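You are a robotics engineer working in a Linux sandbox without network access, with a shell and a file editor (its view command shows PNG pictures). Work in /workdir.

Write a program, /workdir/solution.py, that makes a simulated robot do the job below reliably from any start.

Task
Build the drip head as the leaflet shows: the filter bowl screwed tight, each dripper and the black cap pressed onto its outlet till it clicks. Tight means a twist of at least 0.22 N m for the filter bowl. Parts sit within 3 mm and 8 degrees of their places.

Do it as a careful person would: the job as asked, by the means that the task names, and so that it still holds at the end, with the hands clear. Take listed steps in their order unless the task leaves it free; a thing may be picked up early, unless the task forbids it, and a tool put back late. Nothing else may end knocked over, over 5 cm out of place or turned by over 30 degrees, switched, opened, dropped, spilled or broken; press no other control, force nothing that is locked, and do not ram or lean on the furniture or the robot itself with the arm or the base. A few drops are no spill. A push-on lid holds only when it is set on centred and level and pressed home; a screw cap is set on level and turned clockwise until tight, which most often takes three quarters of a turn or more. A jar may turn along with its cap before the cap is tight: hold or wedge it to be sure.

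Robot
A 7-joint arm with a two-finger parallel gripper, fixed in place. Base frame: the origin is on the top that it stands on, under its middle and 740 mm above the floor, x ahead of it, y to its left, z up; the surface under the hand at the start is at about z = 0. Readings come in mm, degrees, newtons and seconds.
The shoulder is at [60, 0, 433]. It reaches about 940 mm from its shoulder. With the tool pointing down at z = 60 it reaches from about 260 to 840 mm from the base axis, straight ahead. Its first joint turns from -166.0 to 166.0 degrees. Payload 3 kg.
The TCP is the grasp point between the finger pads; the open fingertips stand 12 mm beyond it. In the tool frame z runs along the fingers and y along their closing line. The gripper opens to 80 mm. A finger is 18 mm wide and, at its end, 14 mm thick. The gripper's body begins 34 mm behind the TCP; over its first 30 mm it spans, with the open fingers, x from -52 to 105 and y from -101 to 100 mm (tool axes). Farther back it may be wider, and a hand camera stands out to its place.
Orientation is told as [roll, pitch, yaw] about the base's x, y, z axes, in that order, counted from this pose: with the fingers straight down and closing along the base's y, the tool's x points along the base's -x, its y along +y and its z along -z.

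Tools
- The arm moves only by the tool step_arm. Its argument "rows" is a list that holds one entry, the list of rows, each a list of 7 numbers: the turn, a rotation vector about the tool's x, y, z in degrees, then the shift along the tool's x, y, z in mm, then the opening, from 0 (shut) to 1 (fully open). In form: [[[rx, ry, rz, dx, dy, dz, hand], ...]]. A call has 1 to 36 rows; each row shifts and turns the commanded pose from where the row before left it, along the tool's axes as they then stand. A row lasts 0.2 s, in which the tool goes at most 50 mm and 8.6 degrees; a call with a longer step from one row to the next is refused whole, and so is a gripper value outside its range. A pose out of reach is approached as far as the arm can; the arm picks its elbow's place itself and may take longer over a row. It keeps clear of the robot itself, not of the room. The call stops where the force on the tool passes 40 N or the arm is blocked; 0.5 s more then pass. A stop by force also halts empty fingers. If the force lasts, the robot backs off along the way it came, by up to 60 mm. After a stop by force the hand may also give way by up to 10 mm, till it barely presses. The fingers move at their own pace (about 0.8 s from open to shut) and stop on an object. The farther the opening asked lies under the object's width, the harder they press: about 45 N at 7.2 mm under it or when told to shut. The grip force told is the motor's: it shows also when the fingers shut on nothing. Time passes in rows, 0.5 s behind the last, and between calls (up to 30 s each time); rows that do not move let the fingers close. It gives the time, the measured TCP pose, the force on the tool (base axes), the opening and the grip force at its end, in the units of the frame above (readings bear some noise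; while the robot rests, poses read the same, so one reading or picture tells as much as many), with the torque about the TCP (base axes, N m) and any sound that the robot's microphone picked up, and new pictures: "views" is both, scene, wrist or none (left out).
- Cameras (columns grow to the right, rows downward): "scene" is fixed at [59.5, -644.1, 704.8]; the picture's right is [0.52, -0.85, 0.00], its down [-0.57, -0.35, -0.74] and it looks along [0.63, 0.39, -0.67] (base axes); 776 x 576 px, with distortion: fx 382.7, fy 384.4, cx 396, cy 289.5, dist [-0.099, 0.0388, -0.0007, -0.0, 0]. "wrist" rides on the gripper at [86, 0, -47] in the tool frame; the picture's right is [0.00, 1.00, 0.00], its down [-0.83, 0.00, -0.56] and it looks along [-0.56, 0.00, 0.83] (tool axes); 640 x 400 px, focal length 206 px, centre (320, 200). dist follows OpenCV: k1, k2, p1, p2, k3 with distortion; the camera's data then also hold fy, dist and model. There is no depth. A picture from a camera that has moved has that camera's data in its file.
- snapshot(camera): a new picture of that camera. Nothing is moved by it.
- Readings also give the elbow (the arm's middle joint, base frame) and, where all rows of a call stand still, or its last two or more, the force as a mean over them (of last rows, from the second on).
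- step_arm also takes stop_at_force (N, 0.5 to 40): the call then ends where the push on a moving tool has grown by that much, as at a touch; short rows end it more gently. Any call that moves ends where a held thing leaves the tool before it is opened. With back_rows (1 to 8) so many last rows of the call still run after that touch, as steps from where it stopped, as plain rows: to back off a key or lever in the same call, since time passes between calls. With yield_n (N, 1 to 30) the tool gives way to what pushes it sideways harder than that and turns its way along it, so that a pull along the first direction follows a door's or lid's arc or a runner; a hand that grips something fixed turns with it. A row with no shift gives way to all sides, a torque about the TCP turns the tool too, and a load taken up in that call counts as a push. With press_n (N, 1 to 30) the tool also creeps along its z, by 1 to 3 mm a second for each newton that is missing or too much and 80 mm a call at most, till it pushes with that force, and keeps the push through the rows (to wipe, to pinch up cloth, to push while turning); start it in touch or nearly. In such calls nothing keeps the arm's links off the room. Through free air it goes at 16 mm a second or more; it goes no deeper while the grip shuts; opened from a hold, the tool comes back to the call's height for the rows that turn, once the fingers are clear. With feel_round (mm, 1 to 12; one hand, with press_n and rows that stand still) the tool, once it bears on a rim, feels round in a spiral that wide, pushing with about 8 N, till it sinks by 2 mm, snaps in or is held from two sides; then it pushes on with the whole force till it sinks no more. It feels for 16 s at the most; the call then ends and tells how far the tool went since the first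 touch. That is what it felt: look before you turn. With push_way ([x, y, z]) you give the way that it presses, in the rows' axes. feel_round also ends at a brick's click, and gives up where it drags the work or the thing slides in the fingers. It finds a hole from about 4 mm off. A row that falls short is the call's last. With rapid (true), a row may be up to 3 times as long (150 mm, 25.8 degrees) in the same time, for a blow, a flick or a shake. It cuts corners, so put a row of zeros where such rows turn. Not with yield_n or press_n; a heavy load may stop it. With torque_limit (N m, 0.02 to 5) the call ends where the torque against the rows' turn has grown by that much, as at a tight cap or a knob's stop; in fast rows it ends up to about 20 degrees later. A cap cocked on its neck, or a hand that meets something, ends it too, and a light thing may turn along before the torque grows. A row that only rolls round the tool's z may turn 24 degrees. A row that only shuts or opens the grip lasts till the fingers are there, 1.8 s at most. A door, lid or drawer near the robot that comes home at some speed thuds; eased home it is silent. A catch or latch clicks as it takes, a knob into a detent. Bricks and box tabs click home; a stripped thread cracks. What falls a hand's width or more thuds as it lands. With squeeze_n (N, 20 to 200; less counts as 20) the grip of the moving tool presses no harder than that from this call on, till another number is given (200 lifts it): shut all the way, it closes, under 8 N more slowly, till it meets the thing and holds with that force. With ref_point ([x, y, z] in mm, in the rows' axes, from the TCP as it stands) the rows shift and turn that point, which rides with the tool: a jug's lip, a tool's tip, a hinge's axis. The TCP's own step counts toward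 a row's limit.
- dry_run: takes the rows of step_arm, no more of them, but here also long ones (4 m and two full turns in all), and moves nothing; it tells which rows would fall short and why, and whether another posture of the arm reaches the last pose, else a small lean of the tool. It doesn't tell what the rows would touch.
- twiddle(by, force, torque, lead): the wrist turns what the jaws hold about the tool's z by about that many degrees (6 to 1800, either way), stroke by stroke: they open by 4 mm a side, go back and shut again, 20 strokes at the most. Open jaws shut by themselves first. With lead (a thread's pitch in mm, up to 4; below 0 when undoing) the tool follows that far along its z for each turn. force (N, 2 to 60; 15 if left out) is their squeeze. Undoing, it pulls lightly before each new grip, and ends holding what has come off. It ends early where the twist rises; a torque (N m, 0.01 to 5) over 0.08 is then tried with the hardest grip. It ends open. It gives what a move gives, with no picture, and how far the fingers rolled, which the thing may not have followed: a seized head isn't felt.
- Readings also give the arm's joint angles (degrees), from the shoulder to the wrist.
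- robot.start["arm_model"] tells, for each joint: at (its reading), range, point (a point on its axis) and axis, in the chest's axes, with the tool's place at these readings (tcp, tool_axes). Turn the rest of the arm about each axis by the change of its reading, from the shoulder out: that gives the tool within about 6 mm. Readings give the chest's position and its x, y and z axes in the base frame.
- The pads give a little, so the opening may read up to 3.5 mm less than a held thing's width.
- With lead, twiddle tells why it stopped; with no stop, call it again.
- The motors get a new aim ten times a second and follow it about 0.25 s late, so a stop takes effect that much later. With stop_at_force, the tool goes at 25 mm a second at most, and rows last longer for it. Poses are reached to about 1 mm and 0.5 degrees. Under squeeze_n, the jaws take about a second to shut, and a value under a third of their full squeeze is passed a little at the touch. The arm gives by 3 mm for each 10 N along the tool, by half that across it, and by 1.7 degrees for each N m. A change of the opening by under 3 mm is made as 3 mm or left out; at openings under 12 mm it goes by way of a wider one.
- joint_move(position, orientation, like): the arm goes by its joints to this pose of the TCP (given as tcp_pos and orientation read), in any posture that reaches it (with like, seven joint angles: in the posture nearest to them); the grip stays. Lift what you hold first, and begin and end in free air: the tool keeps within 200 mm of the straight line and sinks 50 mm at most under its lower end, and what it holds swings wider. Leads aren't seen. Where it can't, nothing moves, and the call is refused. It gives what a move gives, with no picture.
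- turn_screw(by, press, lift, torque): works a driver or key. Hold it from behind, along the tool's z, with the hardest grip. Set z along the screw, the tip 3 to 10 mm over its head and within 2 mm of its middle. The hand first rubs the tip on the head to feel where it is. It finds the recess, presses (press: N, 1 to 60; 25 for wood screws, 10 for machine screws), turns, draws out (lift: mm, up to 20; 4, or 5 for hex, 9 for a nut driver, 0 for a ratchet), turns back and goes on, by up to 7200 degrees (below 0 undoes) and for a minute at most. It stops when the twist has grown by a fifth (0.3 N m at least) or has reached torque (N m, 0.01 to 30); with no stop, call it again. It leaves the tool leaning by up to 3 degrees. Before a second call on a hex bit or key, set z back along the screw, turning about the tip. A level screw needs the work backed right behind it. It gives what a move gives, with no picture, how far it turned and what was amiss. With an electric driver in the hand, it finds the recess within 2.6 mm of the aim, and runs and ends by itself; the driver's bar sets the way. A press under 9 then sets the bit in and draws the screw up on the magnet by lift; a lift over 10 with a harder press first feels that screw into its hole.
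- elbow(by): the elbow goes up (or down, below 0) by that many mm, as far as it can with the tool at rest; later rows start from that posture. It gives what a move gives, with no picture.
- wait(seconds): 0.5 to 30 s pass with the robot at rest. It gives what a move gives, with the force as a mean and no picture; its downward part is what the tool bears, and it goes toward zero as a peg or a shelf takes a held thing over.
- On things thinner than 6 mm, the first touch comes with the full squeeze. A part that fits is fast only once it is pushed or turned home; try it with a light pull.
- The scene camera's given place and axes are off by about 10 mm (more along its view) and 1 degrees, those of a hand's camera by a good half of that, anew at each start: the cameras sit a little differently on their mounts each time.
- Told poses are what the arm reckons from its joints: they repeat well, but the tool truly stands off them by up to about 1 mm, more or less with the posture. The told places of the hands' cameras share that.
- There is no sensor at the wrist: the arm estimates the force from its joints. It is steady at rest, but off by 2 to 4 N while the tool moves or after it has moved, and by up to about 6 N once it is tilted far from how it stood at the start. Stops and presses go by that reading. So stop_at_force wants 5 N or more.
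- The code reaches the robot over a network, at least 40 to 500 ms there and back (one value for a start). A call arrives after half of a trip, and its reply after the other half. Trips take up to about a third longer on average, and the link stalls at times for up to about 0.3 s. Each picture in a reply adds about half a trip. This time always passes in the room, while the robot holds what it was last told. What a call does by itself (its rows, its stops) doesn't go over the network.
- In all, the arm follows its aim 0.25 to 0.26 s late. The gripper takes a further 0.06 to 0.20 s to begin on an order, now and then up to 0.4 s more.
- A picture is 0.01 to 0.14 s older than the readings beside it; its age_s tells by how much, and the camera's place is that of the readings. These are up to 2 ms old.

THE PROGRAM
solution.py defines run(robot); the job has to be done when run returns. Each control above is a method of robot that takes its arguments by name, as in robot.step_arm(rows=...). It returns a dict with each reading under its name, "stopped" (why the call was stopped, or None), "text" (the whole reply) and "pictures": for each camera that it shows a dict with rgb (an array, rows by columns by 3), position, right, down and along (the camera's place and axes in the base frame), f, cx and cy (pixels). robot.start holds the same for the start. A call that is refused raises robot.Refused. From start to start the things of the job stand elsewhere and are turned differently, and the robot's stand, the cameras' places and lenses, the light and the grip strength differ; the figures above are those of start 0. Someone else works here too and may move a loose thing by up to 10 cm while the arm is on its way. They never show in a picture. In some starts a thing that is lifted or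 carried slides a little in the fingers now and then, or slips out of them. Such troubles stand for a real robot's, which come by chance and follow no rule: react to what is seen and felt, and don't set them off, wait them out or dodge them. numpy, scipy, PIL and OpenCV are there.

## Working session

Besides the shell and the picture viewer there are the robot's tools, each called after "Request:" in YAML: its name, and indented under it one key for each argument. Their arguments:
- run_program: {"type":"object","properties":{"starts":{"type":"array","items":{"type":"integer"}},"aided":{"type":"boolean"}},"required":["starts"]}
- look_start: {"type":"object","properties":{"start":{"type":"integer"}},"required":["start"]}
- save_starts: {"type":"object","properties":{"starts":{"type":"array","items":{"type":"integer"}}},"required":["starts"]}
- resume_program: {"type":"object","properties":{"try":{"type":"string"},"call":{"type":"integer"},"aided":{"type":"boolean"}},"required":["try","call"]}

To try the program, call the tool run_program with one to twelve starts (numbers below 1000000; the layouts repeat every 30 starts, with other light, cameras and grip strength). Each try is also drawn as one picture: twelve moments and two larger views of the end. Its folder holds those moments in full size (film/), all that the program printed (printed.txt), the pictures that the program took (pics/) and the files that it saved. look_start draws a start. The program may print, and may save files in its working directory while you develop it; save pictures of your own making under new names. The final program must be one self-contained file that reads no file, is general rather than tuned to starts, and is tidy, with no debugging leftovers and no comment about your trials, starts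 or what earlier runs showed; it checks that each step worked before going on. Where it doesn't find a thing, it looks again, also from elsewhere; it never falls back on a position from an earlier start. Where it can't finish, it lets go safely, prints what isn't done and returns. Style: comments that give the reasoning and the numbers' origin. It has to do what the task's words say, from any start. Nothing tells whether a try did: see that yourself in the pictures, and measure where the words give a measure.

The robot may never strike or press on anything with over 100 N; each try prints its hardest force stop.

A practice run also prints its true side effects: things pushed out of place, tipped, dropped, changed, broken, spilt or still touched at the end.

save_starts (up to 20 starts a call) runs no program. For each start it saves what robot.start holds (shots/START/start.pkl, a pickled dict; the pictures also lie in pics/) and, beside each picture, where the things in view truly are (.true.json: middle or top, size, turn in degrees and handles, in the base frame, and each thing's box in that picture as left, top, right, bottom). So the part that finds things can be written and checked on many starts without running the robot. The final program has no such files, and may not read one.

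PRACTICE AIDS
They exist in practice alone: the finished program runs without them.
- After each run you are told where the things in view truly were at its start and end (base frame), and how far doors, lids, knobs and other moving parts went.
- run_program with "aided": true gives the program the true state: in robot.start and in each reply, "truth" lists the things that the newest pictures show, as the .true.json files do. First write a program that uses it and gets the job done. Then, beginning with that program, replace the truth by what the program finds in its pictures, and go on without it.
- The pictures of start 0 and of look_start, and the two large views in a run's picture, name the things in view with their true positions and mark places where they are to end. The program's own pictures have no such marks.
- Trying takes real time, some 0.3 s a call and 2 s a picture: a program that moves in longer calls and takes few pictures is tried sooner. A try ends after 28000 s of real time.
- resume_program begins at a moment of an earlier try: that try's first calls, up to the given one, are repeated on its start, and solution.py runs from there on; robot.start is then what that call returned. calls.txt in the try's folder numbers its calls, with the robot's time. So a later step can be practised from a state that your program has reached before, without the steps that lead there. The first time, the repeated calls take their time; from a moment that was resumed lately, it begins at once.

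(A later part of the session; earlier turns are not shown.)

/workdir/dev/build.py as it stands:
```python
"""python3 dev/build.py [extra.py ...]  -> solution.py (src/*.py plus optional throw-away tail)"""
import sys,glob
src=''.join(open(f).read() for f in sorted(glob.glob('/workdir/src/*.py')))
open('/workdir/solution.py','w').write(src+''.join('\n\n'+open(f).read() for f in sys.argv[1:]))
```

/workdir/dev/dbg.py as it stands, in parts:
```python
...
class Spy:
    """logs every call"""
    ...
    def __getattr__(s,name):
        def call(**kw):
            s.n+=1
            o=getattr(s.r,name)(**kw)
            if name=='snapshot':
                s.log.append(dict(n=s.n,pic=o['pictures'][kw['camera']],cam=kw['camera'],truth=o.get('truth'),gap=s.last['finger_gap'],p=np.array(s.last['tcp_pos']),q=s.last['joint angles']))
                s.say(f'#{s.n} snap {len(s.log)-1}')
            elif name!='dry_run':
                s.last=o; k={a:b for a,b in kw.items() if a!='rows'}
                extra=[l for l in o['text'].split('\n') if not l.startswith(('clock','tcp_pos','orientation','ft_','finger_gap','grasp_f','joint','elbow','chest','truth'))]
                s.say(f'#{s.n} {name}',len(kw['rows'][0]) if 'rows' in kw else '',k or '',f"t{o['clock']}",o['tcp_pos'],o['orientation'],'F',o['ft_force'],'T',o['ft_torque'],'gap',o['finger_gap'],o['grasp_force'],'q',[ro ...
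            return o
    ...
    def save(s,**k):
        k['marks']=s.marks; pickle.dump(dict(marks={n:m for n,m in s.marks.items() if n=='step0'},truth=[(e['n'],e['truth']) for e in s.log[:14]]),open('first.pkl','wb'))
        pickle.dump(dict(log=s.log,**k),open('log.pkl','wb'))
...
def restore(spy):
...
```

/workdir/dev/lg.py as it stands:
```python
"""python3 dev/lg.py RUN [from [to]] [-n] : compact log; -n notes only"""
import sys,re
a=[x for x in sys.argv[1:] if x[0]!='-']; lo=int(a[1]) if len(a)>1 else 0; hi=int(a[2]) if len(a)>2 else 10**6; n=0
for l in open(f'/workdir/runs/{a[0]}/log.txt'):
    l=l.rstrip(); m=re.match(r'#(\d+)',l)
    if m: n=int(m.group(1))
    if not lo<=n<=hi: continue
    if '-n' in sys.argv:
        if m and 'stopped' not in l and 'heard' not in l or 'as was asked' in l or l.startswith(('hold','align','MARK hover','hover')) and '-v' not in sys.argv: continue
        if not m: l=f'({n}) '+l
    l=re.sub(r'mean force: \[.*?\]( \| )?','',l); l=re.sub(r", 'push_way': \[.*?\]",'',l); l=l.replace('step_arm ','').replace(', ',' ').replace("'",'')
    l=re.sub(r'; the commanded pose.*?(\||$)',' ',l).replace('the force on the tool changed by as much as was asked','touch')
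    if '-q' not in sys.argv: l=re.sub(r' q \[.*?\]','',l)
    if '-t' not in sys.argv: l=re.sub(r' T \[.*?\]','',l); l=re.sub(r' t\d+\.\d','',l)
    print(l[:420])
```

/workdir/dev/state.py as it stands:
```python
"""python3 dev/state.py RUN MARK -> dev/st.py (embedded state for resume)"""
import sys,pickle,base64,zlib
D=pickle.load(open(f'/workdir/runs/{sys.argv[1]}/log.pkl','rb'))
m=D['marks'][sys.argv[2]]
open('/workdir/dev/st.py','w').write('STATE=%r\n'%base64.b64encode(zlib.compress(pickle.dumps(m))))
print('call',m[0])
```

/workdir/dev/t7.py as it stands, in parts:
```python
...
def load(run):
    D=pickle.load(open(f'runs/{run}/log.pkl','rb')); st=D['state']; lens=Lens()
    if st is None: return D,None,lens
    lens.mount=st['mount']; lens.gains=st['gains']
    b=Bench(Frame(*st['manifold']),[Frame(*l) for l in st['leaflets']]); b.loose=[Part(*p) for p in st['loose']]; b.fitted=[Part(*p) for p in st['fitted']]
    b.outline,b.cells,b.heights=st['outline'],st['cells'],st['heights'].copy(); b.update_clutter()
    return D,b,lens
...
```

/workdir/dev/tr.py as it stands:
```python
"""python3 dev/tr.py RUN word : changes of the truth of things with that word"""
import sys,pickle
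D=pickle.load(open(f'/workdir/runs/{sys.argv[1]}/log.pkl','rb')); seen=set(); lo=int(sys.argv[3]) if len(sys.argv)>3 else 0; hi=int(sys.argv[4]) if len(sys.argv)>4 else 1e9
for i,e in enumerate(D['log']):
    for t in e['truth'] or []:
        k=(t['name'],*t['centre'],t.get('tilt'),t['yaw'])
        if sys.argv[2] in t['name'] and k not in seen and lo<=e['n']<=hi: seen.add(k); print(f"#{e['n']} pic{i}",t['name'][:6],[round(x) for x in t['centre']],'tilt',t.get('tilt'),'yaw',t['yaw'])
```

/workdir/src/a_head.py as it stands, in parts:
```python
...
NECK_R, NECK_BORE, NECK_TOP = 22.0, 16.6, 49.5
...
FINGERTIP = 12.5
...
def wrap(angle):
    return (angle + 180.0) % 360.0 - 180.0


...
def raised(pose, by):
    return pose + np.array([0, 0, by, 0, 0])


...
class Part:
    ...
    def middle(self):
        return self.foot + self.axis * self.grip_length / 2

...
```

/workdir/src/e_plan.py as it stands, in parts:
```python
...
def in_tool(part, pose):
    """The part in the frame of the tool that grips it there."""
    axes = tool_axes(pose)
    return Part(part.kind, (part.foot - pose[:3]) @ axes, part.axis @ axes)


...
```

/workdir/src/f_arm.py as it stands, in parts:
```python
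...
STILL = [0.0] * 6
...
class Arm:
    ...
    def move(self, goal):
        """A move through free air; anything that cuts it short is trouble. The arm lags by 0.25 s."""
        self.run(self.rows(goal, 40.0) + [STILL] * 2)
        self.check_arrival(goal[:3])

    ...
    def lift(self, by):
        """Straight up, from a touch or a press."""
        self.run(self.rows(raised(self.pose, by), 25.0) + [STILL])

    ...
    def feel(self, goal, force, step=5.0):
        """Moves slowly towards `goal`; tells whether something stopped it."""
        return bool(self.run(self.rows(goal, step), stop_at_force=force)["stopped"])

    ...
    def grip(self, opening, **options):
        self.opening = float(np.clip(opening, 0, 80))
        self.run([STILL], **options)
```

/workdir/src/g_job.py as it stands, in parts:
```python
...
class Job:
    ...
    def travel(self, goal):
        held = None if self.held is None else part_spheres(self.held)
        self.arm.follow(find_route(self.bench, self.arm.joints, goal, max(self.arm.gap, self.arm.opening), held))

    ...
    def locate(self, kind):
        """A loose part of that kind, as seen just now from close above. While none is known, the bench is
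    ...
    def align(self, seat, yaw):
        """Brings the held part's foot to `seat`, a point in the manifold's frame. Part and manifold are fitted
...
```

Request:
run_program:
  starts: [0,1,6,9,11,13,18,19,20,21,23,26]
  aided: true

```text
start 0: the program ran to its end; ended at 1176 s after 657 calls; force stops 0; side effects: none; picture: runs/035_start0/film.png
truly, at the start (base frame, mm): filter screen middle [728.0, 29.0, 31.0], turned -7.0 degrees; rubber gasket middle [788.0, -71.0, 12.0], turned 91.0 degrees; filter bowl middle [752.0, 288.0, 27.0], turned 120.0 degrees; blue dripper middle [720.0, 134.0, 10.0], turned 67.0 degrees; red dripper middle [679.0, 197.0, 10.0], turned -121.0 degrees; blanking cap middle [799.0, 381.0, 10.0], turned 111.0 degrees; yellow dripper middle [711.0, 443.0, 10.0], turned 57.0 degrees; red dripper middle [771.0, 77.0, 10.0], turned 82.0 degrees; green dripper middle [824.0, -137.0, 10.0], turned -51.0 degrees; leaflet middle [375.0, 699.0, 133.0], turned 91.0 degrees; leaflet middle [384.0, 80.0, 133.0], turned 75.0 degrees; ignition lead boot middle [178.0, 209.0, 7.0], turned 91.0 degrees; long axle sleeve middle [705.0, 487.0, 19.0], turned 91.0 degrees; ignition lead boot middle [180.0, 149.0, 7.0], turned 91.0 degrees
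truly, at the end (base frame, mm): rubber gasket middle [595.0, 68.0, 38.0], turned 90.0 degrees; filter bowl middle [595.0, 69.0, 75.0], turned -57.0 degrees; blue dripper middle [593.0, 144.0, 51.0], turned -127.0 degrees; red dripper middle [693.0, 211.0, 15.0], turned -34.0 degrees; blanking cap middle [591.0, 220.0, 46.0], turned -53.0 degrees; yellow dripper middle [590.0, 258.0, 51.0], turned -35.0 degrees; red dripper middle [592.0, 182.0, 51.0], turned -178.0 degrees; green dripper middle [824.0, -137.0, 10.0], turned -51.0 degrees; long axle sleeve middle [705.0, 487.0, 19.0], turned 91.0 degrees; leaflet middle [384.0, 80.0, 133.0], turned 75.0 degrees; nylon sheave middle [779.0, 504.0, 8.0], turned 91.0 degrees; short collar middle [703.0, 552.0, 6.0], turned 91.0 degrees; short collar middle [702.0, 607.0, 6.0], turned 91.0 degrees; nylon sheave middle [777.0, 593.0, 8.0], turned 91.0 degrees
T: the red part has moved
T: the yellow part did not click
T: no way to take the red part
T: no way to take the red part
T: the red part did not click
T: no way to take the red part
FAIL no way to take the red part
calls 657 clock 1176.1 cpu 33

start 1: the program ran to its end; ended at 263 s after 183 calls; force stops 0; side effects: dr gasket on the floor; picture: runs/035_start1/film.png
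truly, at the start (base frame, mm): filter screen middle [671.0, -36.0, 31.0], turned -95.0 degrees; rubber gasket middle [731.0, -1.0, 12.0], turned 95.0 degrees; filter bowl middle [548.0, 29.0, 27.0], turned 175.0 degrees; blue dripper middle [696.0, 348.0, 10.0], turned 151.0 degrees; red dripper middle [742.0, 108.0, 10.0], turned 160.0 degrees; blanking cap middle [641.0, 233.0, 10.0], turned -173.0 degrees; yellow dripper middle [732.0, 434.0, 10.0], turned -132.0 degrees; red dripper middle [646.0, 432.0, 10.0], turned -134.0 degrees; green dripper middle [626.0, 164.0, 10.0], turned 106.0 degrees; leaflet middle [354.0, 214.0, 133.0], turned 102.0 degrees; leaflet middle [265.0, 738.0, 133.0], turned 95.0 degrees
truly, at the end (base frame, mm): filter screen middle [671.0, -36.0, 31.0], turned -95.0 degrees; filter bowl middle [548.0, 29.0, 27.0], turned 175.0 degrees; blue dripper middle [696.0, 348.0, 10.0], turned 151.0 degrees; red dripper middle [742.0, 108.0, 10.0], turned 160.0 degrees; blanking cap middle [641.0, 233.0, 10.0], turned -173.0 degrees; yellow dripper middle [732.0, 434.0, 10.0], turned -132.0 degrees; red dripper middle [646.0, 432.0, 10.0], turned -134.0 degrees; green dripper middle [626.0, 164.0, 10.0], turned 106.0 degrees; leaflet middle [354.0, 214.0, 133.0], turned 102.0 degrees; long axle sleeve middle [608.0, 550.0, 19.0], turned 95.0 degrees; nylon sheave middle [682.0, 572.0, 8.0], turned 95.0 degrees; short collar middle [602.0, 614.0, 6.0], turned 95.0 degrees
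T: the gasket does not lie flat round the neck
T: the gasket part was not found
T: the gasket part was not found
T: the gasket part was not found
FAIL the gasket part was not found
calls 183 clock 262.7 cpu 43

start 6: the program ran to its end; ended at 489 s after 323 calls; force stops 0; side effects: dr outlet1 is still touched; picture: runs/035_start6/film.png
truly, at the start (base frame, mm): filter screen middle [851.0, -104.0, 31.0], turned -59.0 degrees; rubber gasket middle [823.0, -39.0, 12.0], turned 93.0 degrees; filter bowl middle [703.0, 132.0, 27.0], turned -137.0 degrees; blue dripper middle [721.0, 250.0, 10.0], turned 121.0 degrees; red dripper middle [663.0, 378.0, 10.0], turned -44.0 degrees; blanking cap middle [743.0, 320.0, 10.0], turned 77.0 degrees; yellow dripper middle [715.0, 368.0, 10.0], turned 109.0 degrees; red dripper middle [783.0, 64.0, 10.0], turned -64.0 degrees; green dripper middle [806.0, 267.0, 10.0], turned -56.0 degrees; leaflet middle [426.0, 225.0, 133.0], turned 93.0 degrees
truly, at the end (base frame, mm): rubber gasket middle [626.0, 94.0, 38.0], turned 97.0 degrees; filter bowl middle [625.0, 94.0, 75.0], turned -83.0 degrees; blue dripper middle [621.0, 169.0, 51.0], turned -135.0 degrees; red dripper middle [701.0, -41.0, 72.0], turned 118.0 degrees; blanking cap middle [743.0, 320.0, 10.0], turned 77.0 degrees; yellow dripper middle [715.0, 368.0, 10.0], turned 109.0 degrees; red dripper middle [726.0, 99.0, 15.0], turned -60.0 degrees; green dripper middle [806.0, 267.0, 10.0], turned -56.0 degrees; leaflet middle [426.0, 225.0, 133.0], turned 93.0 degrees
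T: a move was refused
FAIL a move was refused
calls 323 clock 489.3 cpu 19

start 9: the program ran to its end; ended at 902 s after 551 calls; force stops 0; side effects: none; picture: runs/035_start9/film.png
truly, at the start (base frame, mm): filter screen middle [771.0, -82.0, 31.0], turned -50.0 degrees; rubber gasket middle [761.0, -144.0, 12.0], turned 86.0 degrees; filter bowl middle [646.0, -139.0, 27.0], turned -34.0 degrees; blue dripper middle [655.0, 296.0, 10.0], turned -3.0 degrees; red dripper middle [669.0, 199.0, 10.0], turned 138.0 degrees; blanking cap middle [737.0, 289.0, 10.0], turned -146.0 degrees; yellow dripper middle [638.0, 86.0, 10.0], turned 113.0 degrees; red dripper middle [723.0, -58.0, 10.0], turned -141.0 degrees; green dripper middle [707.0, 132.0, 10.0], turned -97.0 degrees; leaflet middle [405.0, 80.0, 133.0], turned 80.0 degrees
truly, at the end (base frame, mm): rubber gasket middle [582.0, 13.0, 38.0], turned 102.0 degrees; filter bowl middle [581.0, 14.0, 75.0], turned -100.0 degrees; blue dripper middle [587.0, 88.0, 51.0], turned -48.0 degrees; red dripper middle [721.0, 34.0, 15.0], turned -59.0 degrees; blanking cap middle [592.0, 164.0, 46.0], turned -142.0 degrees; yellow dripper middle [595.0, 202.0, 51.0], turned -170.0 degrees; red dripper middle [589.0, 126.0, 51.0], turned -143.0 degrees; green dripper middle [707.0, 132.0, 10.0], turned -97.0 degrees; leaflet middle [405.0, 80.0, 133.0], turned 80.0 degrees; long axle sleeve middle [730.0, 419.0, 19.0], turned 86.0 degrees; nylon sheave middle [806.0, 429.0, 8.0], turned 86.0 degrees; short collar middle [734.0, 484.0, 6.0], turned 86.0 degrees
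T: a move ended early: the held thing left the tool; the commanded pose is now the measured o
T: no way to take the red part
T: no way to take the red part
T: no way to take the red part
FAIL no way to take the red part
calls 551 clock 902.0 cpu 30

start 11: the program ran to its end; ended at 267 s after 166 calls; force stops 0; side effects: none; picture: runs/035_start11/film.png
truly, at the start (base frame, mm): filter screen middle [536.0, 386.0, 31.0], turned -178.0 degrees; rubber gasket middle [646.0, 444.0, 12.0], turned 133.0 degrees; filter bowl middle [443.0, 557.0, 27.0], turned 84.0 degrees; blue dripper middle [263.0, 683.0, 10.0], turned 4.0 degrees; red dripper middle [245.0, 741.0, 10.0], turned 83.0 degrees; blanking cap middle [312.0, 744.0, 10.0], turned 162.0 degrees; yellow dripper middle [385.0, 687.0, 10.0], turned -55.0 degrees; red dripper middle [365.0, 624.0, 10.0], turned 37.0 degrees; green dripper middle [461.0, 434.0, 10.0], turned 3.0 degrees; leaflet middle [200.0, 356.0, 133.0], turned 130.0 degrees
truly, at the end (base frame, mm): rubber gasket middle [409.0, 418.0, 48.0], turned 133.0 degrees; filter bowl middle [443.0, 557.0, 27.0], turned 84.0 degrees; blue dripper middle [263.0, 683.0, 10.0], turned 4.0 degrees; red dripper middle [245.0, 741.0, 10.0], turned 83.0 degrees; blanking cap middle [312.0, 744.0, 10.0], turned 162.0 degrees; yellow dripper middle [385.0, 687.0, 10.0], turned -55.0 degrees; red dripper middle [365.0, 624.0, 10.0], turned 37.0 degrees; leaflet middle [200.0, 356.0, 133.0], turned 130.0 degrees; long axle sleeve middle [211.0, 803.0, 19.0], turned 133.0 degrees; nylon sheave middle [255.0, 865.0, 8.0], turned 133.0 degrees; short collar middle [166.0, 850.0, 6.0], turned 133.0 degrees
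T: a move ended early: the held thing left the tool; the commanded pose is now the measured o
T: the gasket part was not found
T: the gasket part was not found
T: the gasket part was not found
FAIL the gasket part was not found
calls 166 clock 267.3 cpu 43

start 13: the program ran to its end; ended at 585 s after 298 calls; force stops 0; side effects: none; picture: runs/035_start13/film.png
truly, at the start (base frame, mm): filter screen middle [597.0, 418.0, 31.0], turned -85.0 degrees; rubber gasket middle [592.0, 514.0, 12.0], turned 137.0 degrees; filter bowl middle [508.0, 447.0, 27.0], turned 42.0 degrees; blue dripper middle [396.0, 585.0, 10.0], turned -76.0 degrees; red dripper middle [436.0, 673.0, 10.0], turned -117.0 degrees; blanking cap middle [170.0, 562.0, 10.0], turned 79.0 degrees; yellow dripper middle [322.0, 634.0, 10.0], turned 56.0 degrees; red dripper middle [282.0, 780.0, 10.0], turned -176.0 degrees; green dripper middle [553.0, 593.0, 10.0], turned 120.0 degrees
truly, at the end (base frame, mm): rubber gasket middle [355.0, 475.0, 41.0], turned 149.0 degrees; filter bowl middle [356.0, 475.0, 79.0], turned 116.0 degrees; blue dripper middle [396.0, 585.0, 10.0], turned -76.0 degrees; red dripper middle [436.0, 673.0, 10.0], turned -117.0 degrees; blanking cap middle [170.0, 562.0, 10.0], turned 79.0 degrees; yellow dripper middle [322.0, 634.0, 10.0], turned 56.0 degrees; red dripper middle [282.0, 780.0, 10.0], turned -176.0 degrees; green dripper middle [553.0, 593.0, 10.0], turned 120.0 degrees; leaflet middle [129.0, 384.0, 133.0], turned 128.0 degrees; long axle sleeve middle [136.0, 847.0, 19.0], turned 137.0 degrees
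T: the bowl does not get tight
T: no way to take the bowl part
T: no way to take the bowl part
T: no way to take the bowl part
FAIL no way to take the bowl part
calls 298 clock 585.0 cpu 23

start 18: the program ran to its end; ended at 262 s after 185 calls; force stops 0; side effects: none; picture: runs/035_start18/film.png
truly, at the start (base frame, mm): filter screen middle [541.0, -75.0, 31.0], turned -130.0 degrees; rubber gasket middle [735.0, -72.0, 12.0], turned 89.0 degrees; filter bowl middle [681.0, 38.0, 27.0], turned -52.0 degrees; blue dripper middle [676.0, 168.0, 10.0], turned 70.0 degrees; red dripper middle [657.0, -100.0, 10.0], turned -56.0 degrees; blanking cap middle [694.0, 360.0, 10.0], turned 59.0 degrees; yellow dripper middle [586.0, 356.0, 10.0], turned 30.0 degrees; red dripper middle [754.0, 252.0, 10.0], turned -112.0 degrees; green dripper middle [751.0, 369.0, 10.0], turned -113.0 degrees; leaflet middle [340.0, 256.0, 133.0], turned 84.0 degrees
truly, at the end (base frame, mm): filter screen middle [541.0, -75.0, 31.0], turned -130.0 degrees; rubber gasket middle [540.0, 115.0, 46.0], turned 91.0 degrees; filter bowl middle [681.0, 38.0, 27.0], turned -52.0 degrees; blue dripper middle [676.0, 168.0, 10.0], turned 70.0 degrees; blanking cap middle [694.0, 360.0, 10.0], turned 59.0 degrees; yellow dripper middle [586.0, 356.0, 10.0], turned 30.0 degrees; red dripper middle [754.0, 252.0, 10.0], turned -112.0 degrees; green dripper middle [751.0, 369.0, 10.0], turned -113.0 degrees; leaflet middle [340.0, 256.0, 133.0], turned 84.0 degrees; long axle sleeve middle [649.0, 491.0, 19.0], turned 92.0 degrees; nylon sheave middle [723.0, 508.0, 8.0], turned 92.0 degrees; short collar middle [647.0, 556.0, 6.0], turned 92.0 degrees
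T: the gasket does not lie flat round the neck
T: the gasket part was not found
T: the gasket part was not found
T: the gasket part was not found
FAIL the gasket part was not found
calls 185 clock 262.4 cpu 41

start 19: the program ran to its end; ended at 488 s after 244 calls; force stops 2, the hardest at 46 N; side effects: none; picture: runs/035_start19/film.png
truly, at the start (base frame, mm): filter screen middle [612.0, -114.0, 31.0], turned -103.0 degrees; rubber gasket middle [808.0, -151.0, 12.0], turned 86.0 degrees; filter bowl middle [788.0, 26.0, 27.0], turned -41.0 degrees; blue dripper middle [679.0, 132.0, 10.0], turned -16.0 degrees; red dripper middle [583.0, 381.0, 10.0], turned 178.0 degrees; blanking cap middle [696.0, -7.0, 10.0], turned 141.0 degrees; yellow dripper middle [725.0, 282.0, 10.0], turned -16.0 degrees; red dripper middle [704.0, 78.0, 10.0], turned 53.0 degrees; green dripper middle [751.0, 143.0, 10.0], turned 103.0 degrees; leaflet middle [469.0, 655.0, 133.0], turned 86.0 degrees; long axle sleeve middle [777.0, 413.0, 19.0], turned 86.0 degrees; short collar middle [781.0, 477.0, 6.0], turned 86.0 degrees; ignition lead boot middle [256.0, 614.0, 7.0], turned 86.0 degrees; short collar middle [785.0, 532.0, 6.0], turned 86.0 degrees; leaflet middle [420.0, 86.0, 133.0], turned 73.0 degrees
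truly, at the end (base frame, mm): filter bowl middle [628.0, 7.0, 75.0], turned -63.0 degrees; blue dripper middle [679.0, 132.0, 10.0], turned -16.0 degrees; red dripper middle [583.0, 381.0, 10.0], turned 178.0 degrees; blanking cap middle [696.0, -7.0, 10.0], turned 141.0 degrees; yellow dripper middle [725.0, 282.0, 10.0], turned -16.0 degrees; red dripper middle [704.0, 78.0, 10.0], turned 53.0 degrees; green dripper middle [751.0, 143.0, 10.0], turned 103.0 degrees; leaflet middle [420.0, 86.0, 133.0], turned 73.0 degrees; nylon sheave middle [853.0, 422.0, 8.0], turned 86.0 degrees; nylon sheave middle [859.0, 512.0, 8.0], turned 86.0 degrees
T: no way to take the blue part
T: no way to take the blue part
T: no way to take the blue part
FAIL no way to take the blue part
calls 244 clock 487.7 cpu 17

start 20: the program ran to its end; ended at 257 s after 171 calls; force stops 1, the hardest at 77 N; side effects: none; picture: runs/035_start20/film.png
truly, at the start (base frame, mm): filter screen middle [340.0, 442.0, 31.0], turned -99.0 degrees; rubber gasket middle [494.0, 467.0, 12.0], turned 131.0 degrees; filter bowl middle [329.0, 560.0, 27.0], turned 87.0 degrees; blue dripper middle [172.0, 608.0, 10.0], turned -167.0 degrees; red dripper middle [456.0, 396.0, 10.0], turned 65.0 degrees; blanking cap middle [396.0, 656.0, 10.0], turned -152.0 degrees; yellow dripper middle [-18.0, 730.0, 10.0], turned -120.0 degrees; red dripper middle [61.0, 714.0, 10.0], turned 157.0 degrees; green dripper middle [182.0, 700.0, 10.0], turned 7.0 degrees; leaflet middle [99.0, 355.0, 133.0], turned 144.0 degrees; ignition lead boot middle [-97.0, 215.0, 7.0], turned 134.0 degrees
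truly, at the end (base frame, mm): rubber gasket middle [262.0, 438.0, 38.0], turned 129.0 degrees; filter bowl middle [262.0, 437.0, 83.0], turned -157.0 degrees; blue dripper middle [172.0, 608.0, 10.0], turned -167.0 degrees; red dripper middle [456.0, 396.0, 10.0], turned 65.0 degrees; blanking cap middle [396.0, 656.0, 10.0], turned -152.0 degrees; yellow dripper middle [-18.0, 730.0, 10.0], turned -120.0 degrees; red dripper middle [61.0, 714.0, 10.0], turned 157.0 degrees; green dripper middle [182.0, 700.0, 10.0], turned 7.0 degrees; leaflet middle [99.0, 355.0, 133.0], turned 144.0 degrees; long axle sleeve middle [60.0, 819.0, 19.0], turned 134.0 degrees
T: a move ended early: None
T: no way to take the bowl part
T: no way to take the bowl part
T: no way to take the bowl part
FAIL no way to take the bowl part
calls 171 clock 257.3 cpu 19

start 21: the program ran to its end; ended at 144 s after 103 calls; force stops 1, the hardest at 56 N; side effects: none; picture: runs/035_start21/film.png
truly, at the start (base frame, mm): filter screen middle [559.0, -141.0, 31.0], turned -163.0 degrees; rubber gasket middle [741.0, -104.0, 12.0], turned 89.0 degrees; filter bowl middle [556.0, -49.0, 27.0], turned 174.0 degrees; blue dripper middle [669.0, -61.0, 10.0], turned 86.0 degrees; red dripper middle [640.0, 396.0, 10.0], turned 179.0 degrees; blanking cap middle [607.0, 36.0, 10.0], turned 23.0 degrees; yellow dripper middle [710.0, 136.0, 10.0], turned -62.0 degrees; red dripper middle [798.0, 92.0, 10.0], turned 16.0 degrees; green dripper middle [739.0, 36.0, 10.0], turned 116.0 degrees; leaflet middle [331.0, 81.0, 133.0], turned 81.0 degrees; long axle sleeve middle [680.0, 457.0, 19.0], turned 89.0 degrees; short collar middle [681.0, 522.0, 6.0],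 turned 89.0 degrees; nylon sheave middle [755.0, 470.0, 8.0], turned 89.0 degrees
truly, at the end (base frame, mm): filter screen middle [554.0, 43.0, 67.0], turned -163.0 degrees; rubber gasket middle [553.0, 44.0, 38.0], turned 92.0 degrees; filter bowl middle [556.0, -49.0, 27.0], turned 174.0 degrees; blue dripper middle [669.0, -61.0, 10.0], turned 86.0 degrees; red dripper middle [640.0, 396.0, 10.0], turned 179.0 degrees; blanking cap middle [607.0, 36.0, 10.0], turned 23.0 degrees; yellow dripper middle [710.0, 136.0, 10.0], turned -62.0 degrees; red dripper middle [798.0, 92.0, 10.0], turned 16.0 degrees; green dripper middle [739.0, 36.0, 10.0], turned 116.0 degrees; leaflet middle [331.0, 81.0, 133.0], turned 81.0 degrees
T: no way to take the bowl part
T: no way to take the bowl part
T: no way to take the bowl part
FAIL no way to take the bowl part
calls 103 clock 144.0 cpu 15

start 23: the program ran to its end; ended at 157 s after 108 calls; force stops 0; side effects: none; picture: runs/035_start23/film.png
truly, at the start (base frame, mm): filter screen middle [702.0, -21.0, 31.0], turned -136.0 degrees; rubber gasket middle [775.0, -1.0, 12.0], turned 92.0 degrees; filter bowl middle [772.0, 360.0, 27.0], turned -11.0 degrees; blue dripper middle [735.0, 241.0, 10.0], turned 177.0 degrees; red dripper middle [563.0, -11.0, 10.0], turned 112.0 degrees; blanking cap middle [672.0, 304.0, 10.0], turned 19.0 degrees; yellow dripper middle [671.0, 116.0, 10.0], turned -157.0 degrees; red dripper middle [665.0, 343.0, 10.0], turned 6.0 degrees; green dripper middle [810.0, 132.0, 10.0], turned 16.0 degrees; leaflet middle [392.0, 225.0, 133.0], turned 95.0 degrees; ignition lead boot middle [159.0, 267.0, 7.0], turned 92.0 degrees; ignition lead boot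 middle [162.0, 207.0, 7.0], turned 92.0 degrees
truly, at the end (base frame, mm): filter screen middle [579.0, 136.0, 67.0], turned -134.0 degrees; rubber gasket middle [579.0, 136.0, 38.0], turned 91.0 degrees; filter bowl middle [772.0, 360.0, 27.0], turned -11.0 degrees; blue dripper middle [735.0, 241.0, 10.0], turned 177.0 degrees; red dripper middle [563.0, -11.0, 10.0], turned 112.0 degrees; blanking cap middle [672.0, 304.0, 10.0], turned 19.0 degrees; yellow dripper middle [671.0, 116.0, 10.0], turned -157.0 degrees; red dripper middle [665.0, 343.0, 10.0], turned 6.0 degrees; green dripper middle [810.0, 132.0, 10.0], turned 16.0 degrees; long axle sleeve middle [680.0, 555.0, 19.0], turned 92.0 degrees; nylon sheave middle [754.0, 573.0, 8.0], turned 92.0 degrees; short collar middle [677.0, 620.0, 6.0], turned 92.0 degrees; leaflet middle [392.0, 225.0, 133.0], turned 95.0 degrees; nylon sheave middle [751.0, 663.0, 8.0], turned 92.0 degrees; short collar middle [675.0, 675.0, 6.0], turned 92.0 degrees
T: no way to take the bowl part
T: no way to take the bowl part
T: no way to take the bowl part
FAIL no way to take the bowl part
calls 108 clock 156.6 cpu 13

start 26: the program ran to its end; ended at 194 s after 140 calls; force stops 0; side effects: none; picture: runs/035_start26/film.png
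truly, at the start (base frame, mm): filter screen middle [714.0, -95.0, 31.0], turned -123.0 degrees; rubber gasket middle [800.0, -61.0, 12.0], turned 96.0 degrees; filter bowl middle [644.0, 327.0, 27.0], turned -34.0 degrees; blue dripper middle [665.0, 213.0, 10.0], turned 109.0 degrees; red dripper middle [743.0, -157.0, 10.0], turned 143.0 degrees; blanking cap middle [745.0, 294.0, 10.0], turned 14.0 degrees; yellow dripper middle [697.0, 426.0, 10.0], turned 77.0 degrees; red dripper middle [730.0, 354.0, 10.0], turned -162.0 degrees; green dripper middle [791.0, 413.0, 10.0], turned 40.0 degrees; leaflet middle [391.0, 58.0, 133.0], turned 82.0 degrees
truly, at the end (base frame, mm): filter screen middle [595.0, 62.0, 67.0], turned -120.0 degrees; rubber gasket middle [596.0, 62.0, 38.0], turned 98.0 degrees; filter bowl middle [665.0, 198.0, 27.0], turned 58.0 degrees; blue dripper middle [685.0, 244.0, 10.0], turned 63.0 degrees; blanking cap middle [745.0, 294.0, 10.0], turned 14.0 degrees; yellow dripper middle [697.0, 426.0, 10.0], turned 77.0 degrees; red dripper middle [730.0, 354.0, 10.0], turned -162.0 degrees; green dripper middle [791.0, 413.0, 10.0], turned 40.0 degrees; long axle sleeve middle [668.0, 488.0, 19.0], turned 96.0 degrees; leaflet middle [391.0, 58.0, 133.0], turned 82.0 degrees; nylon sheave middle [741.0, 511.0, 8.0], turned 96.0 degrees; short collar middle [661.0, 552.0, 6.0], turned 96.0 degrees; short collar middle [654.0, 607.0, 6.0], turned 96.0 degrees; nylon sheave middle [731.0, 600.0, 8.0], turned 96.0 degrees
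T: a move ended early: the held thing left the tool; the commanded pose is now the measured o
T: no way to take the bowl part
T: no way to take the bowl part
T: no way to take the bowl part
FAIL no way to take the bowl part
calls 140 clock 194.1 cpu 16
```

```bash
cd /workdir && for s in 1 11 13 18; do echo == $s; python3 dev/lg.py 035_start$s -n -v | sed '/MARK step1/,$d' | grep -v "MARK\|^([0-9]*) bowl(" | head -14 | cut -c1-150;  python3 dev/tr.py 035_start$s gasket 0 110 | tr '\n' ';' | sed 's/rubber //g'; echo; done
```

```text
== 1
(29) PLAN gasket(731.8,-1.8,12.0|up m0.84 c1.00) [729.6 23.6 23.7 5.0 0.0] 14.0 [532.5 150.2 66.1 -9.6 0.0] 20 True
(32) hover gasket(731.8,-1.8,12.0|up m0.84 c1.00) gasket(731.7,-1.6,12.0|up m1.00 c0.00) 0.76
(47) hold [ -0.8 -25.3  12.8] [-0.003  0.    -1.   ] -> [ -1.6 -25.2  13.8] [-0.009  0.002 -1.   ] 0.62
(47) align [ 1.1 -0.1 -0.1] 54 [-0.2  0.1 -7.1  0.  -0.5]
(49) hold [ -1.6 -25.2  13.8] [-0.009  0.002 -1.   ] -> [ -1.7 -25.1  13.8] [-0.01   0.011 -1.   ] 0.64
(49) align [ 1.   0.3 -0. ] 51 [0.6 1.  0.  0.  0. ]
(63) gasket height -0.1
(64) TROUBLE the gasket does not lie flat round the neck
#76 joint_move  {position: [513.659281566965 169.05946080511498 172.55518031995337] orientation: [7.63333123551244e-14 14.99999999999997 -59.999999999
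(103) TROUBLE the gasket part was not found
(142) TROUBLE the gasket part was not found
(181) TROUBLE the gasket part was not found
#4 pic0 [731, -1, 12] tilt 0 yaw 95.0;#47 pic13 [528, 126, 62] tilt 0 yaw 81.0;#49 pic14 [527, 125, 55] tilt 0 yaw 81.0;#56 pic15 [528, 126, 52] tilt 0 yaw 81.0;#59 pic16 [527, 122, 75] tilt 2 yaw 80.0;#64 pic17 [525, 93, 57] tilt 73 yaw 107.0;#68 pic18 [602, 101, 156] tilt 87 yaw 135.0;#70 pic19 [719, 232, 156] tilt 87 yaw 135.0;#72 pic20 [789, 5, 154] tilt 88 yaw 150.0;#75 pic21 [663, 394, 154] tilt 85 yaw 83.0;#77 pic22 [1223, 527, -708] tilt 42 yaw -143.0;#79 pic23 [34, 625, -712] tilt 90 yaw -163.0;#82 pic24 [-782, 377, -712] tilt 90 yaw 17.0;#84 pic25 [-785, 376, -712] tilt 90 yaw 17.0;
== 11
(31) PLAN gasket(646.2,443.3,12.0|up m0.86 c1.00) [664.2 425.3 23.7 -135.0 0.0] 14.0 [425.6 399.9 66.1 223.3 0.0] 21 True
(36) hover gasket(646.2,443.3,12.0|up m0.86 c1.00) gasket(645.4,443.1,12.0|up m1.00 c0.00) 0.76
#47 joint_move  {position: [425.88194531619934 400.0475819752282 74.64090456136222] orientation: [0.0 -0.30000000000001953 -136.67031653620992] like: 
(47) TROUBLE a move ended early: the held thing left the tool 
(86) TROUBLE the gasket part was not found
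(125) TROUBLE the gasket part was not found
(164) TROUBLE the gasket part was not found
#5 pic0 [646, 444, 12] tilt 0 yaw 133.0;#51 pic13 [409, 418, 48] tilt 2 yaw 133.0;
== 13
(34) PLAN gasket(591.8,513.5,12.0|up m0.85 c1.00) [573.8 531.5 23.7 -135.0 0.0] 14.0 [337.5 491.9 66.1 226.8 0.0] 20 True
(37) hover gasket(591.8,513.5,12.0|up m0.85 c1.00) gasket(591.7,512.8,12.0|up m1.00 c0.00) 0.78
(48) hold [-0.2 25.6 13.9] [ 0.003  0.    -1.   ] -> [-1.5 25.3 14.6] [-0.001  0.003 -1.   ] 0.62
(48) align [-1.  -0.2 -0.2] 136 [ 0.000e+00  2.000e-01 -7.700e+00  3.603e+02 -4.000e-01]
(50) hold [-1.5 25.3 14.6] [-0.001  0.003 -1.   ] -> [-1.3 25.3 14.6] [-0.004  0.004 -1.   ] 0.62
(50) align [-1.3 -0.4 -0.2] 129 [-0.000e+00 -2.000e-01 -1.000e-01  3.597e+02  1.000e-01]
(59) gasket height 3.8
(67) gasket height 4.5
#4 pic0 [592, 514, 12] tilt 0 yaw 137.0;#48 pic14 [355, 475, 63] tilt 0 yaw 136.0;#50 pic15 [355, 475, 55] tilt 1 yaw 137.0;#52 pic16 [355, 475, 51] tilt 1 yaw 137.0;#55 pic17 [357, 474, 50] tilt 1 yaw 137.0;#60 pic18 [358, 473, 47] tilt 21 yaw 142.0;#68 pic19 [356, 475, 46] tilt 16 yaw 149.0;
== 18
(29) PLAN gasket(734.7,-71.2,12.0|up m0.86 c1.00) [734.7 -96.7 23.7 0.0 0.0] 14.0 [540.8 48.0 66.3 1.6 0.0] 21 True
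(32) hover gasket(734.7,-71.2,12.0|up m0.86 c1.00) gasket(735.3,-72.0,12.0|up m1.00 c0.00) 0.72
(48) hold [ 0.7 25.6 13.1] [-0.003  0.    -1.   ] -> [-2.1 25.  13.6] [ 0.015 -0.    -1.   ] 0.6
(48) align [0.5 0.3 0.1] 53 [-2.1  0.9 -7.4  0.2  0.9]
(50) hold [-2.1 25.  13.6] [ 0.015 -0.    -1.   ] -> [-1.6 24.9 13.9] [-0.001  0.002 -1.   ] 0.6
(50) align [ 0.7  0.4 -0. ] 49 [ 0.9  0.4  0.4 -0.1 -0.7]
(65) gasket height -0.1
(66) TROUBLE the gasket does not lie flat round the neck
(105) TROUBLE the gasket part was not found
(144) TROUBLE the gasket part was not found
(183) TROUBLE the gasket part was not found
#4 pic0 [735, -72, 12] tilt 0 yaw 89.0;#48 pic13 [541, 72, 63] tilt 1 yaw 91.0;#50 pic14 [538, 73, 55] tilt 1 yaw 92.0;#57 pic15 [540, 73, 52] tilt 1 yaw 92.0;#60 pic16 [540, 78, 75] tilt 3 yaw 91.0;#66 pic17 [540, 115, 46] tilt 16 yaw 91.0;
```

```bash
cd /workdir && sed -i "s/k={a:b for a,b in kw.items() if a!='rows'}/k={a:b for a,b in kw.items() if a not in('rows','position','orientation','like')}/" dev/dbg.py; sed -i "s/^    l=l.rstrip(); m=/    l=re.sub(r\"\\\\{'position.*?\\\\}\",'',l.rstrip()); l=re.sub(r'stops so far.*? N( \\\\| )?','',l); m=/" dev/lg.py; python3 dev/lg.py 035_start1 33 59 | grep '^#' | cut -c1-140; python3 dev/lg.py 035_start11 41 47 | grep '^#' | cut -c1-140;  python3 dev/lg.py 035_start13 51 68 | grep '^#' | cut -c1-140; python3 - <<'EOF'
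import pickle,cv2,numpy as np
ims=[]
for r,I in (('1',(14,15,16)),('13',(16,17,18,19)),('18',(16,17))):
    D=pickle.load(open(f'/workdir/runs/035_start{r}/log.pkl','rb'))
    for i in I:
        im=cv2.resize(D['log'][i]['pic']['rgb'][150:350,180:460,::-1],(420,300),interpolation=cv2.INTER_CUBIC); cv2.putText(im,f'{r}:{i}',(5,20),0,.7,(255,0,255),2); ims.append(im)
cv2.imwrite('/workdir/dev/a.png',np.vstack([np.hstack(ims[i:i+3]) for i in (0,3,6)]))
EOF
```

```text
#33 3  [729.7 23.0 45.7] [-0.1 0.1 5.1] F [0.7 1.4 -1.4] gap 14.0 0.1 
#34 6 {stop_at_force: 10.0} [729.8 23.7 24.1] [0.1 -0.2 4.7] F [1.0 0.4 0.2] gap 14.0 0.0
#35 2  [729.9 23.8 23.1] [0.1 -0.2 4.7] F [1.0 0.5 0.0] gap 14.0 0.1
#36 2  [728.6 24.0 23.9] [0.1 -0.2 4.7] F [1.2 1.1 -0.4] gap 14.0 0.1
#37 2  [730.0 23.8 24.0] [0.2 -0.2 4.7] F [0.6 0.8 -1.1] gap 14.0 0.1
#38 2  [730.0 23.8 24.0] [0.1 -0.2 4.7] F [0.5 0.8 -1.1] gap 14.0 0.1
#39 2  [729.8 23.8 23.0] [0.1 -0.2 4.7] F [0.7 1.4 -0.2] gap 14.0 0.1
#40 1 {squeeze_n: 20.0} [728.8 23.5 22.8] [0.1 -0.2 4.7] F [1.0 1.7 -0.9] gap 6.1 26.1 
#41 2  [729.1 23.5 42.9] [0.1 -0.2 4.7] F [0.8 0.9 -1.0] gap 6.1 25.4
#42 joint_move   [679.4 54.5 55.3] [-0.4 0.6 0.5] F [0.8 1.0 -1.2] gap 6.1 25.7
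#43 joint_move   [629.8 86.0 67.7] [-0.6 1.0 -3.2] F [-0.1 1.0 0.1] gap 6.1 25.8
#44 joint_move   [580.8 117.7 81.0] [-0.6 0.5 -6.7] F [0.2 -1.6 1.4] gap 6.1 25.7
#45 joint_move   [531.7 150.8 93.6] [0.1 -0.1 -9.6] F [0.5 1.4 -0.4] gap 6.1 25.5
#46 joint_move   [532.0 150.0 73.2] [0.1 0.0 -9.6] F [0.6 0.9 1.8] gap 6.1 24.9
#47 snap 13
#48 3  [531.0 149.4 66.1] [0.0 -0.6 -9.6] F [-1.1 1.4 1.9] gap 6.1 25.7 
#49 snap 14
#50 2  [531.9 149.9 65.9] [0.0 -0.6 -9.6] F [-1.4 0.2 1.2] gap 6.1 25.9
#51 2  [532.2 151.1 66.2] [0.0 -0.6 -9.6] F [-1.8 -0.9 1.5] gap 6.1 24.9
#52 2  [531.0 150.5 65.9] [0.1 -0.6 -9.6] F [0.0 -0.4 0.6] gap 6.1 25.3
#53 2  [531.0 150.5 65.9] [0.0 -0.5 -9.6] F [-0.3 -0.5 0.2] gap 6.1 25.2
#54 2  [531.9 150.1 66.9] [0.0 -0.6 -9.6] F [-0.1 0.7 0.8] gap 6.1 25.6
#55 7 {stop_at_force: 5.0} [531.9 150.1 62.2] [0.0 -0.5 -9.6] F [-0.1 1.7 0.0] gap 6.1 25.8 stopped in row 7: touch 
#56 snap 15
#57 1  [531.9 150.5 62.7] [0.1 -0.6 -9.6] F [1.3 2.0 0.5] gap 15.8 0.1 
#58 3  [531.9 150.0 87.3] [0.0 -0.6 -9.6] F [-1.1 -1.6 -2.2] gap 16.0 0.2
#59 snap 16
#41 2  [662.9 425.0 43.9] [0.1 -0.3 -135.0] F [0.6 -0.6 1.3] gap 6.2 15.6
#42 joint_move   [662.7 425.5 94.2] [0.1 -0.4 -135.0] F [-0.2 0.4 -0.1] gap 6.2 15.7
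#43 joint_move   [603.3 419.0 94.9] [0.1 -1.3 -135.5] F [1.0 -1.1 0.3] gap 6.2 15.2
#44 joint_move   [544.3 413.0 95.0] [0.2 -1.9 -136.5] F [-0.3 0.0 0.7] gap 6.2 15.3
#45 joint_move   [484.9 406.5 94.4] [0.3 -1.2 -136.6] F [0.5 -0.1 0.0] gap 6.2 15.3
#46 joint_move   [426.0 400.2 94.5] [-0.1 -0.5 -136.8] F [0.3 -0.5 -0.2] gap 6.2 15.5
#47 joint_move   [426.3 399.4 74.7] [-0.1 -0.6 -136.8] F [0.6 -1.1 0.3] gap 3.7 0.2 stopped: the held thing left the tool 
#51 7 {stop_at_force: 5.0} [337.4 492.2 62.7] [-0.1 -0.3 -132.9] F [1.3 -0.5 1.0] gap 6.2 12.4 stopped in row 7: touch 
#52 snap 16
#53 1  [337.4 492.1 62.6] [-0.1 -0.4 -132.9] F [0.4 -0.6 -0.2] gap 16.2 0.0 
#54 2  [337.1 492.0 88.0] [0.3 -0.1 -132.9] F [0.5 -0.4 -1.2] gap 16.2 0.0
#55 snap 17
#56 1  [337.1 492.0 87.9] [0.3 -0.1 -132.9] F [0.5 -0.2 -1.2] gap 49.3 0.1 
#57 joint_move   [354.9 474.2 67.9] [-0.1 0.3 -135.1] F [-0.3 0.6 -0.1] gap 49.3 0.0
#58 31 {stop_at_force: 24.0} [354.2 474.7 52.3] [0.8 0.2 -131.7] F [-4.3 -4.0 17.2] gap 50.1 3.7 
#59 3  [355.0 473.4 70.6] [-0.7 -0.1 -131.6] F [0.9 -0.5 -1.1] gap 49.3 0.1
#60 snap 18
#61 joint_move   [353.9 474.0 90.7] [0.1 0.0 -131.6] F [1.4 0.6 0.2] gap 49.3 0.0
#62 joint_move   [355.0 474.3 90.8] [0.1 0.0 137.2] F [1.0 -0.2 0.7] gap 49.3 0.0
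#63 joint_move   [355.1 474.0 90.4] [-0.1 0.0 46.2] F [0.9 -0.5 0.6] gap 49.3 0.0
#64 joint_move   [354.5 474.6 90.6] [-0.1 0.2 -45.1] F [-0.1 0.2 -0.4] gap 49.3 0.0
#65 joint_move   [354.8 474.3 68.2] [-0.1 0.2 -45.0] F [0.4 -0.8 0.8] gap 49.3 0.1
#66 31 {stop_at_force: 24.0} [354.9 473.2 53.0] [1.1 0.4 -43.3] F [-0.8 -2.7 2.9] gap 49.3 0.6 stopped in row 30: touch 
#67 3  [355.2 473.4 78.6] [0.0 0.3 -43.3] F [0.5 0.7 -0.4] gap 49.3 0.0
#68 snap 19
```

View /workdir/dev/a.png

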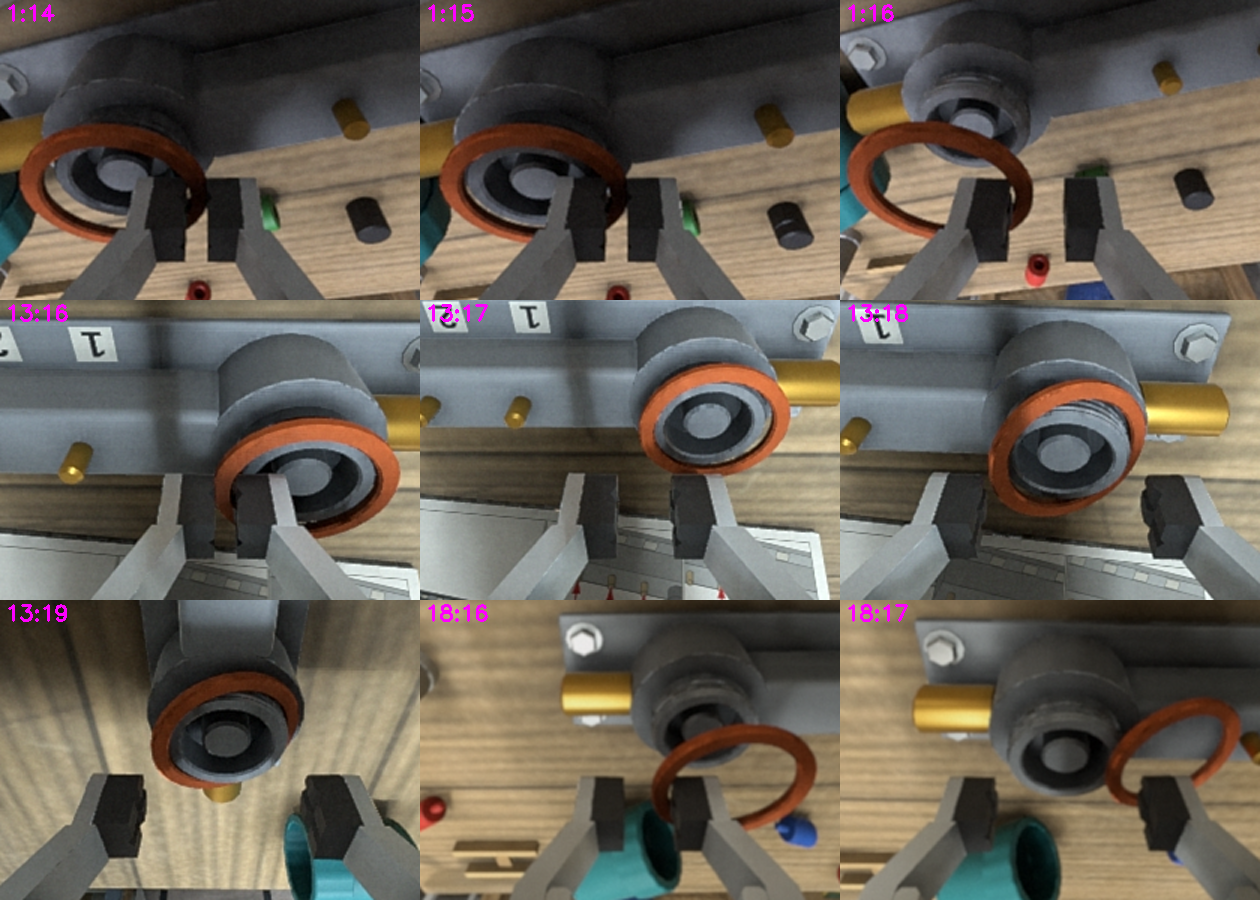

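```bash
cd /workdir && python3 dev/state.py 035_start13 step0 && cat > dev/e9.py <<'EOF'
def run(robot):
    spy=Spy(robot); job=restore(spy); arm=job.arm; m=job.bench.manifold
    def tell(tag):
        o=spy.snapshot(camera='wrist'); g=[t for t in o['truth'] if 'gasket' in t['name']]
        print(len(spy.log)-1,tag,[((np.array(t['centre'])-[*arm.pose[:2],0]).round(0).tolist(),t['tilt'],t['size']) for t in g],round(arm.pose[2]-FINGERTIP,1),arm.gap,arm.reply['grasp_force'],arm.reply['ft_force'][2])
    try:
        part=job.locate('gasket'); yaw=wrap(m.yaw)
        g=np.array([*part.middle[:2],12+7,yaw,0]); arm.grip(66.); job.travel(raised(g,30)); arm.move(g); tell('open')
        for w in (55.5,54.5,53.,50.):
            arm.grip(w); tell('grip %s'%w); arm.lift(15); arm.run([[0,0,0,20,0,0],[0,0,0,-20,0,0],STILL,STILL]); tell('lifted'); arm.move(raised(g,.5)); arm.grip(66.)
        arm.move(g); arm.grip(54.5); job.held=in_tool(part,arm.pose); job.bench.loose.remove(part); arm.lift(20)
        fr=job.align([0,0,NECK_TOP+3],yaw); tell('aligned')
        for i in range(5):
            arm.feel(raised(arm.pose,-3.5),8.,1.); tell('down')
        arm.grip(64.); job.held=None; arm.lift(25); tell('released')
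    except Exception: print(traceback.format_exc()[-500:])
    spy.save()
EOF
python3 dev/build.py dev/dbg.py dev/st.py dev/e9.py
```

```text
call 31
```

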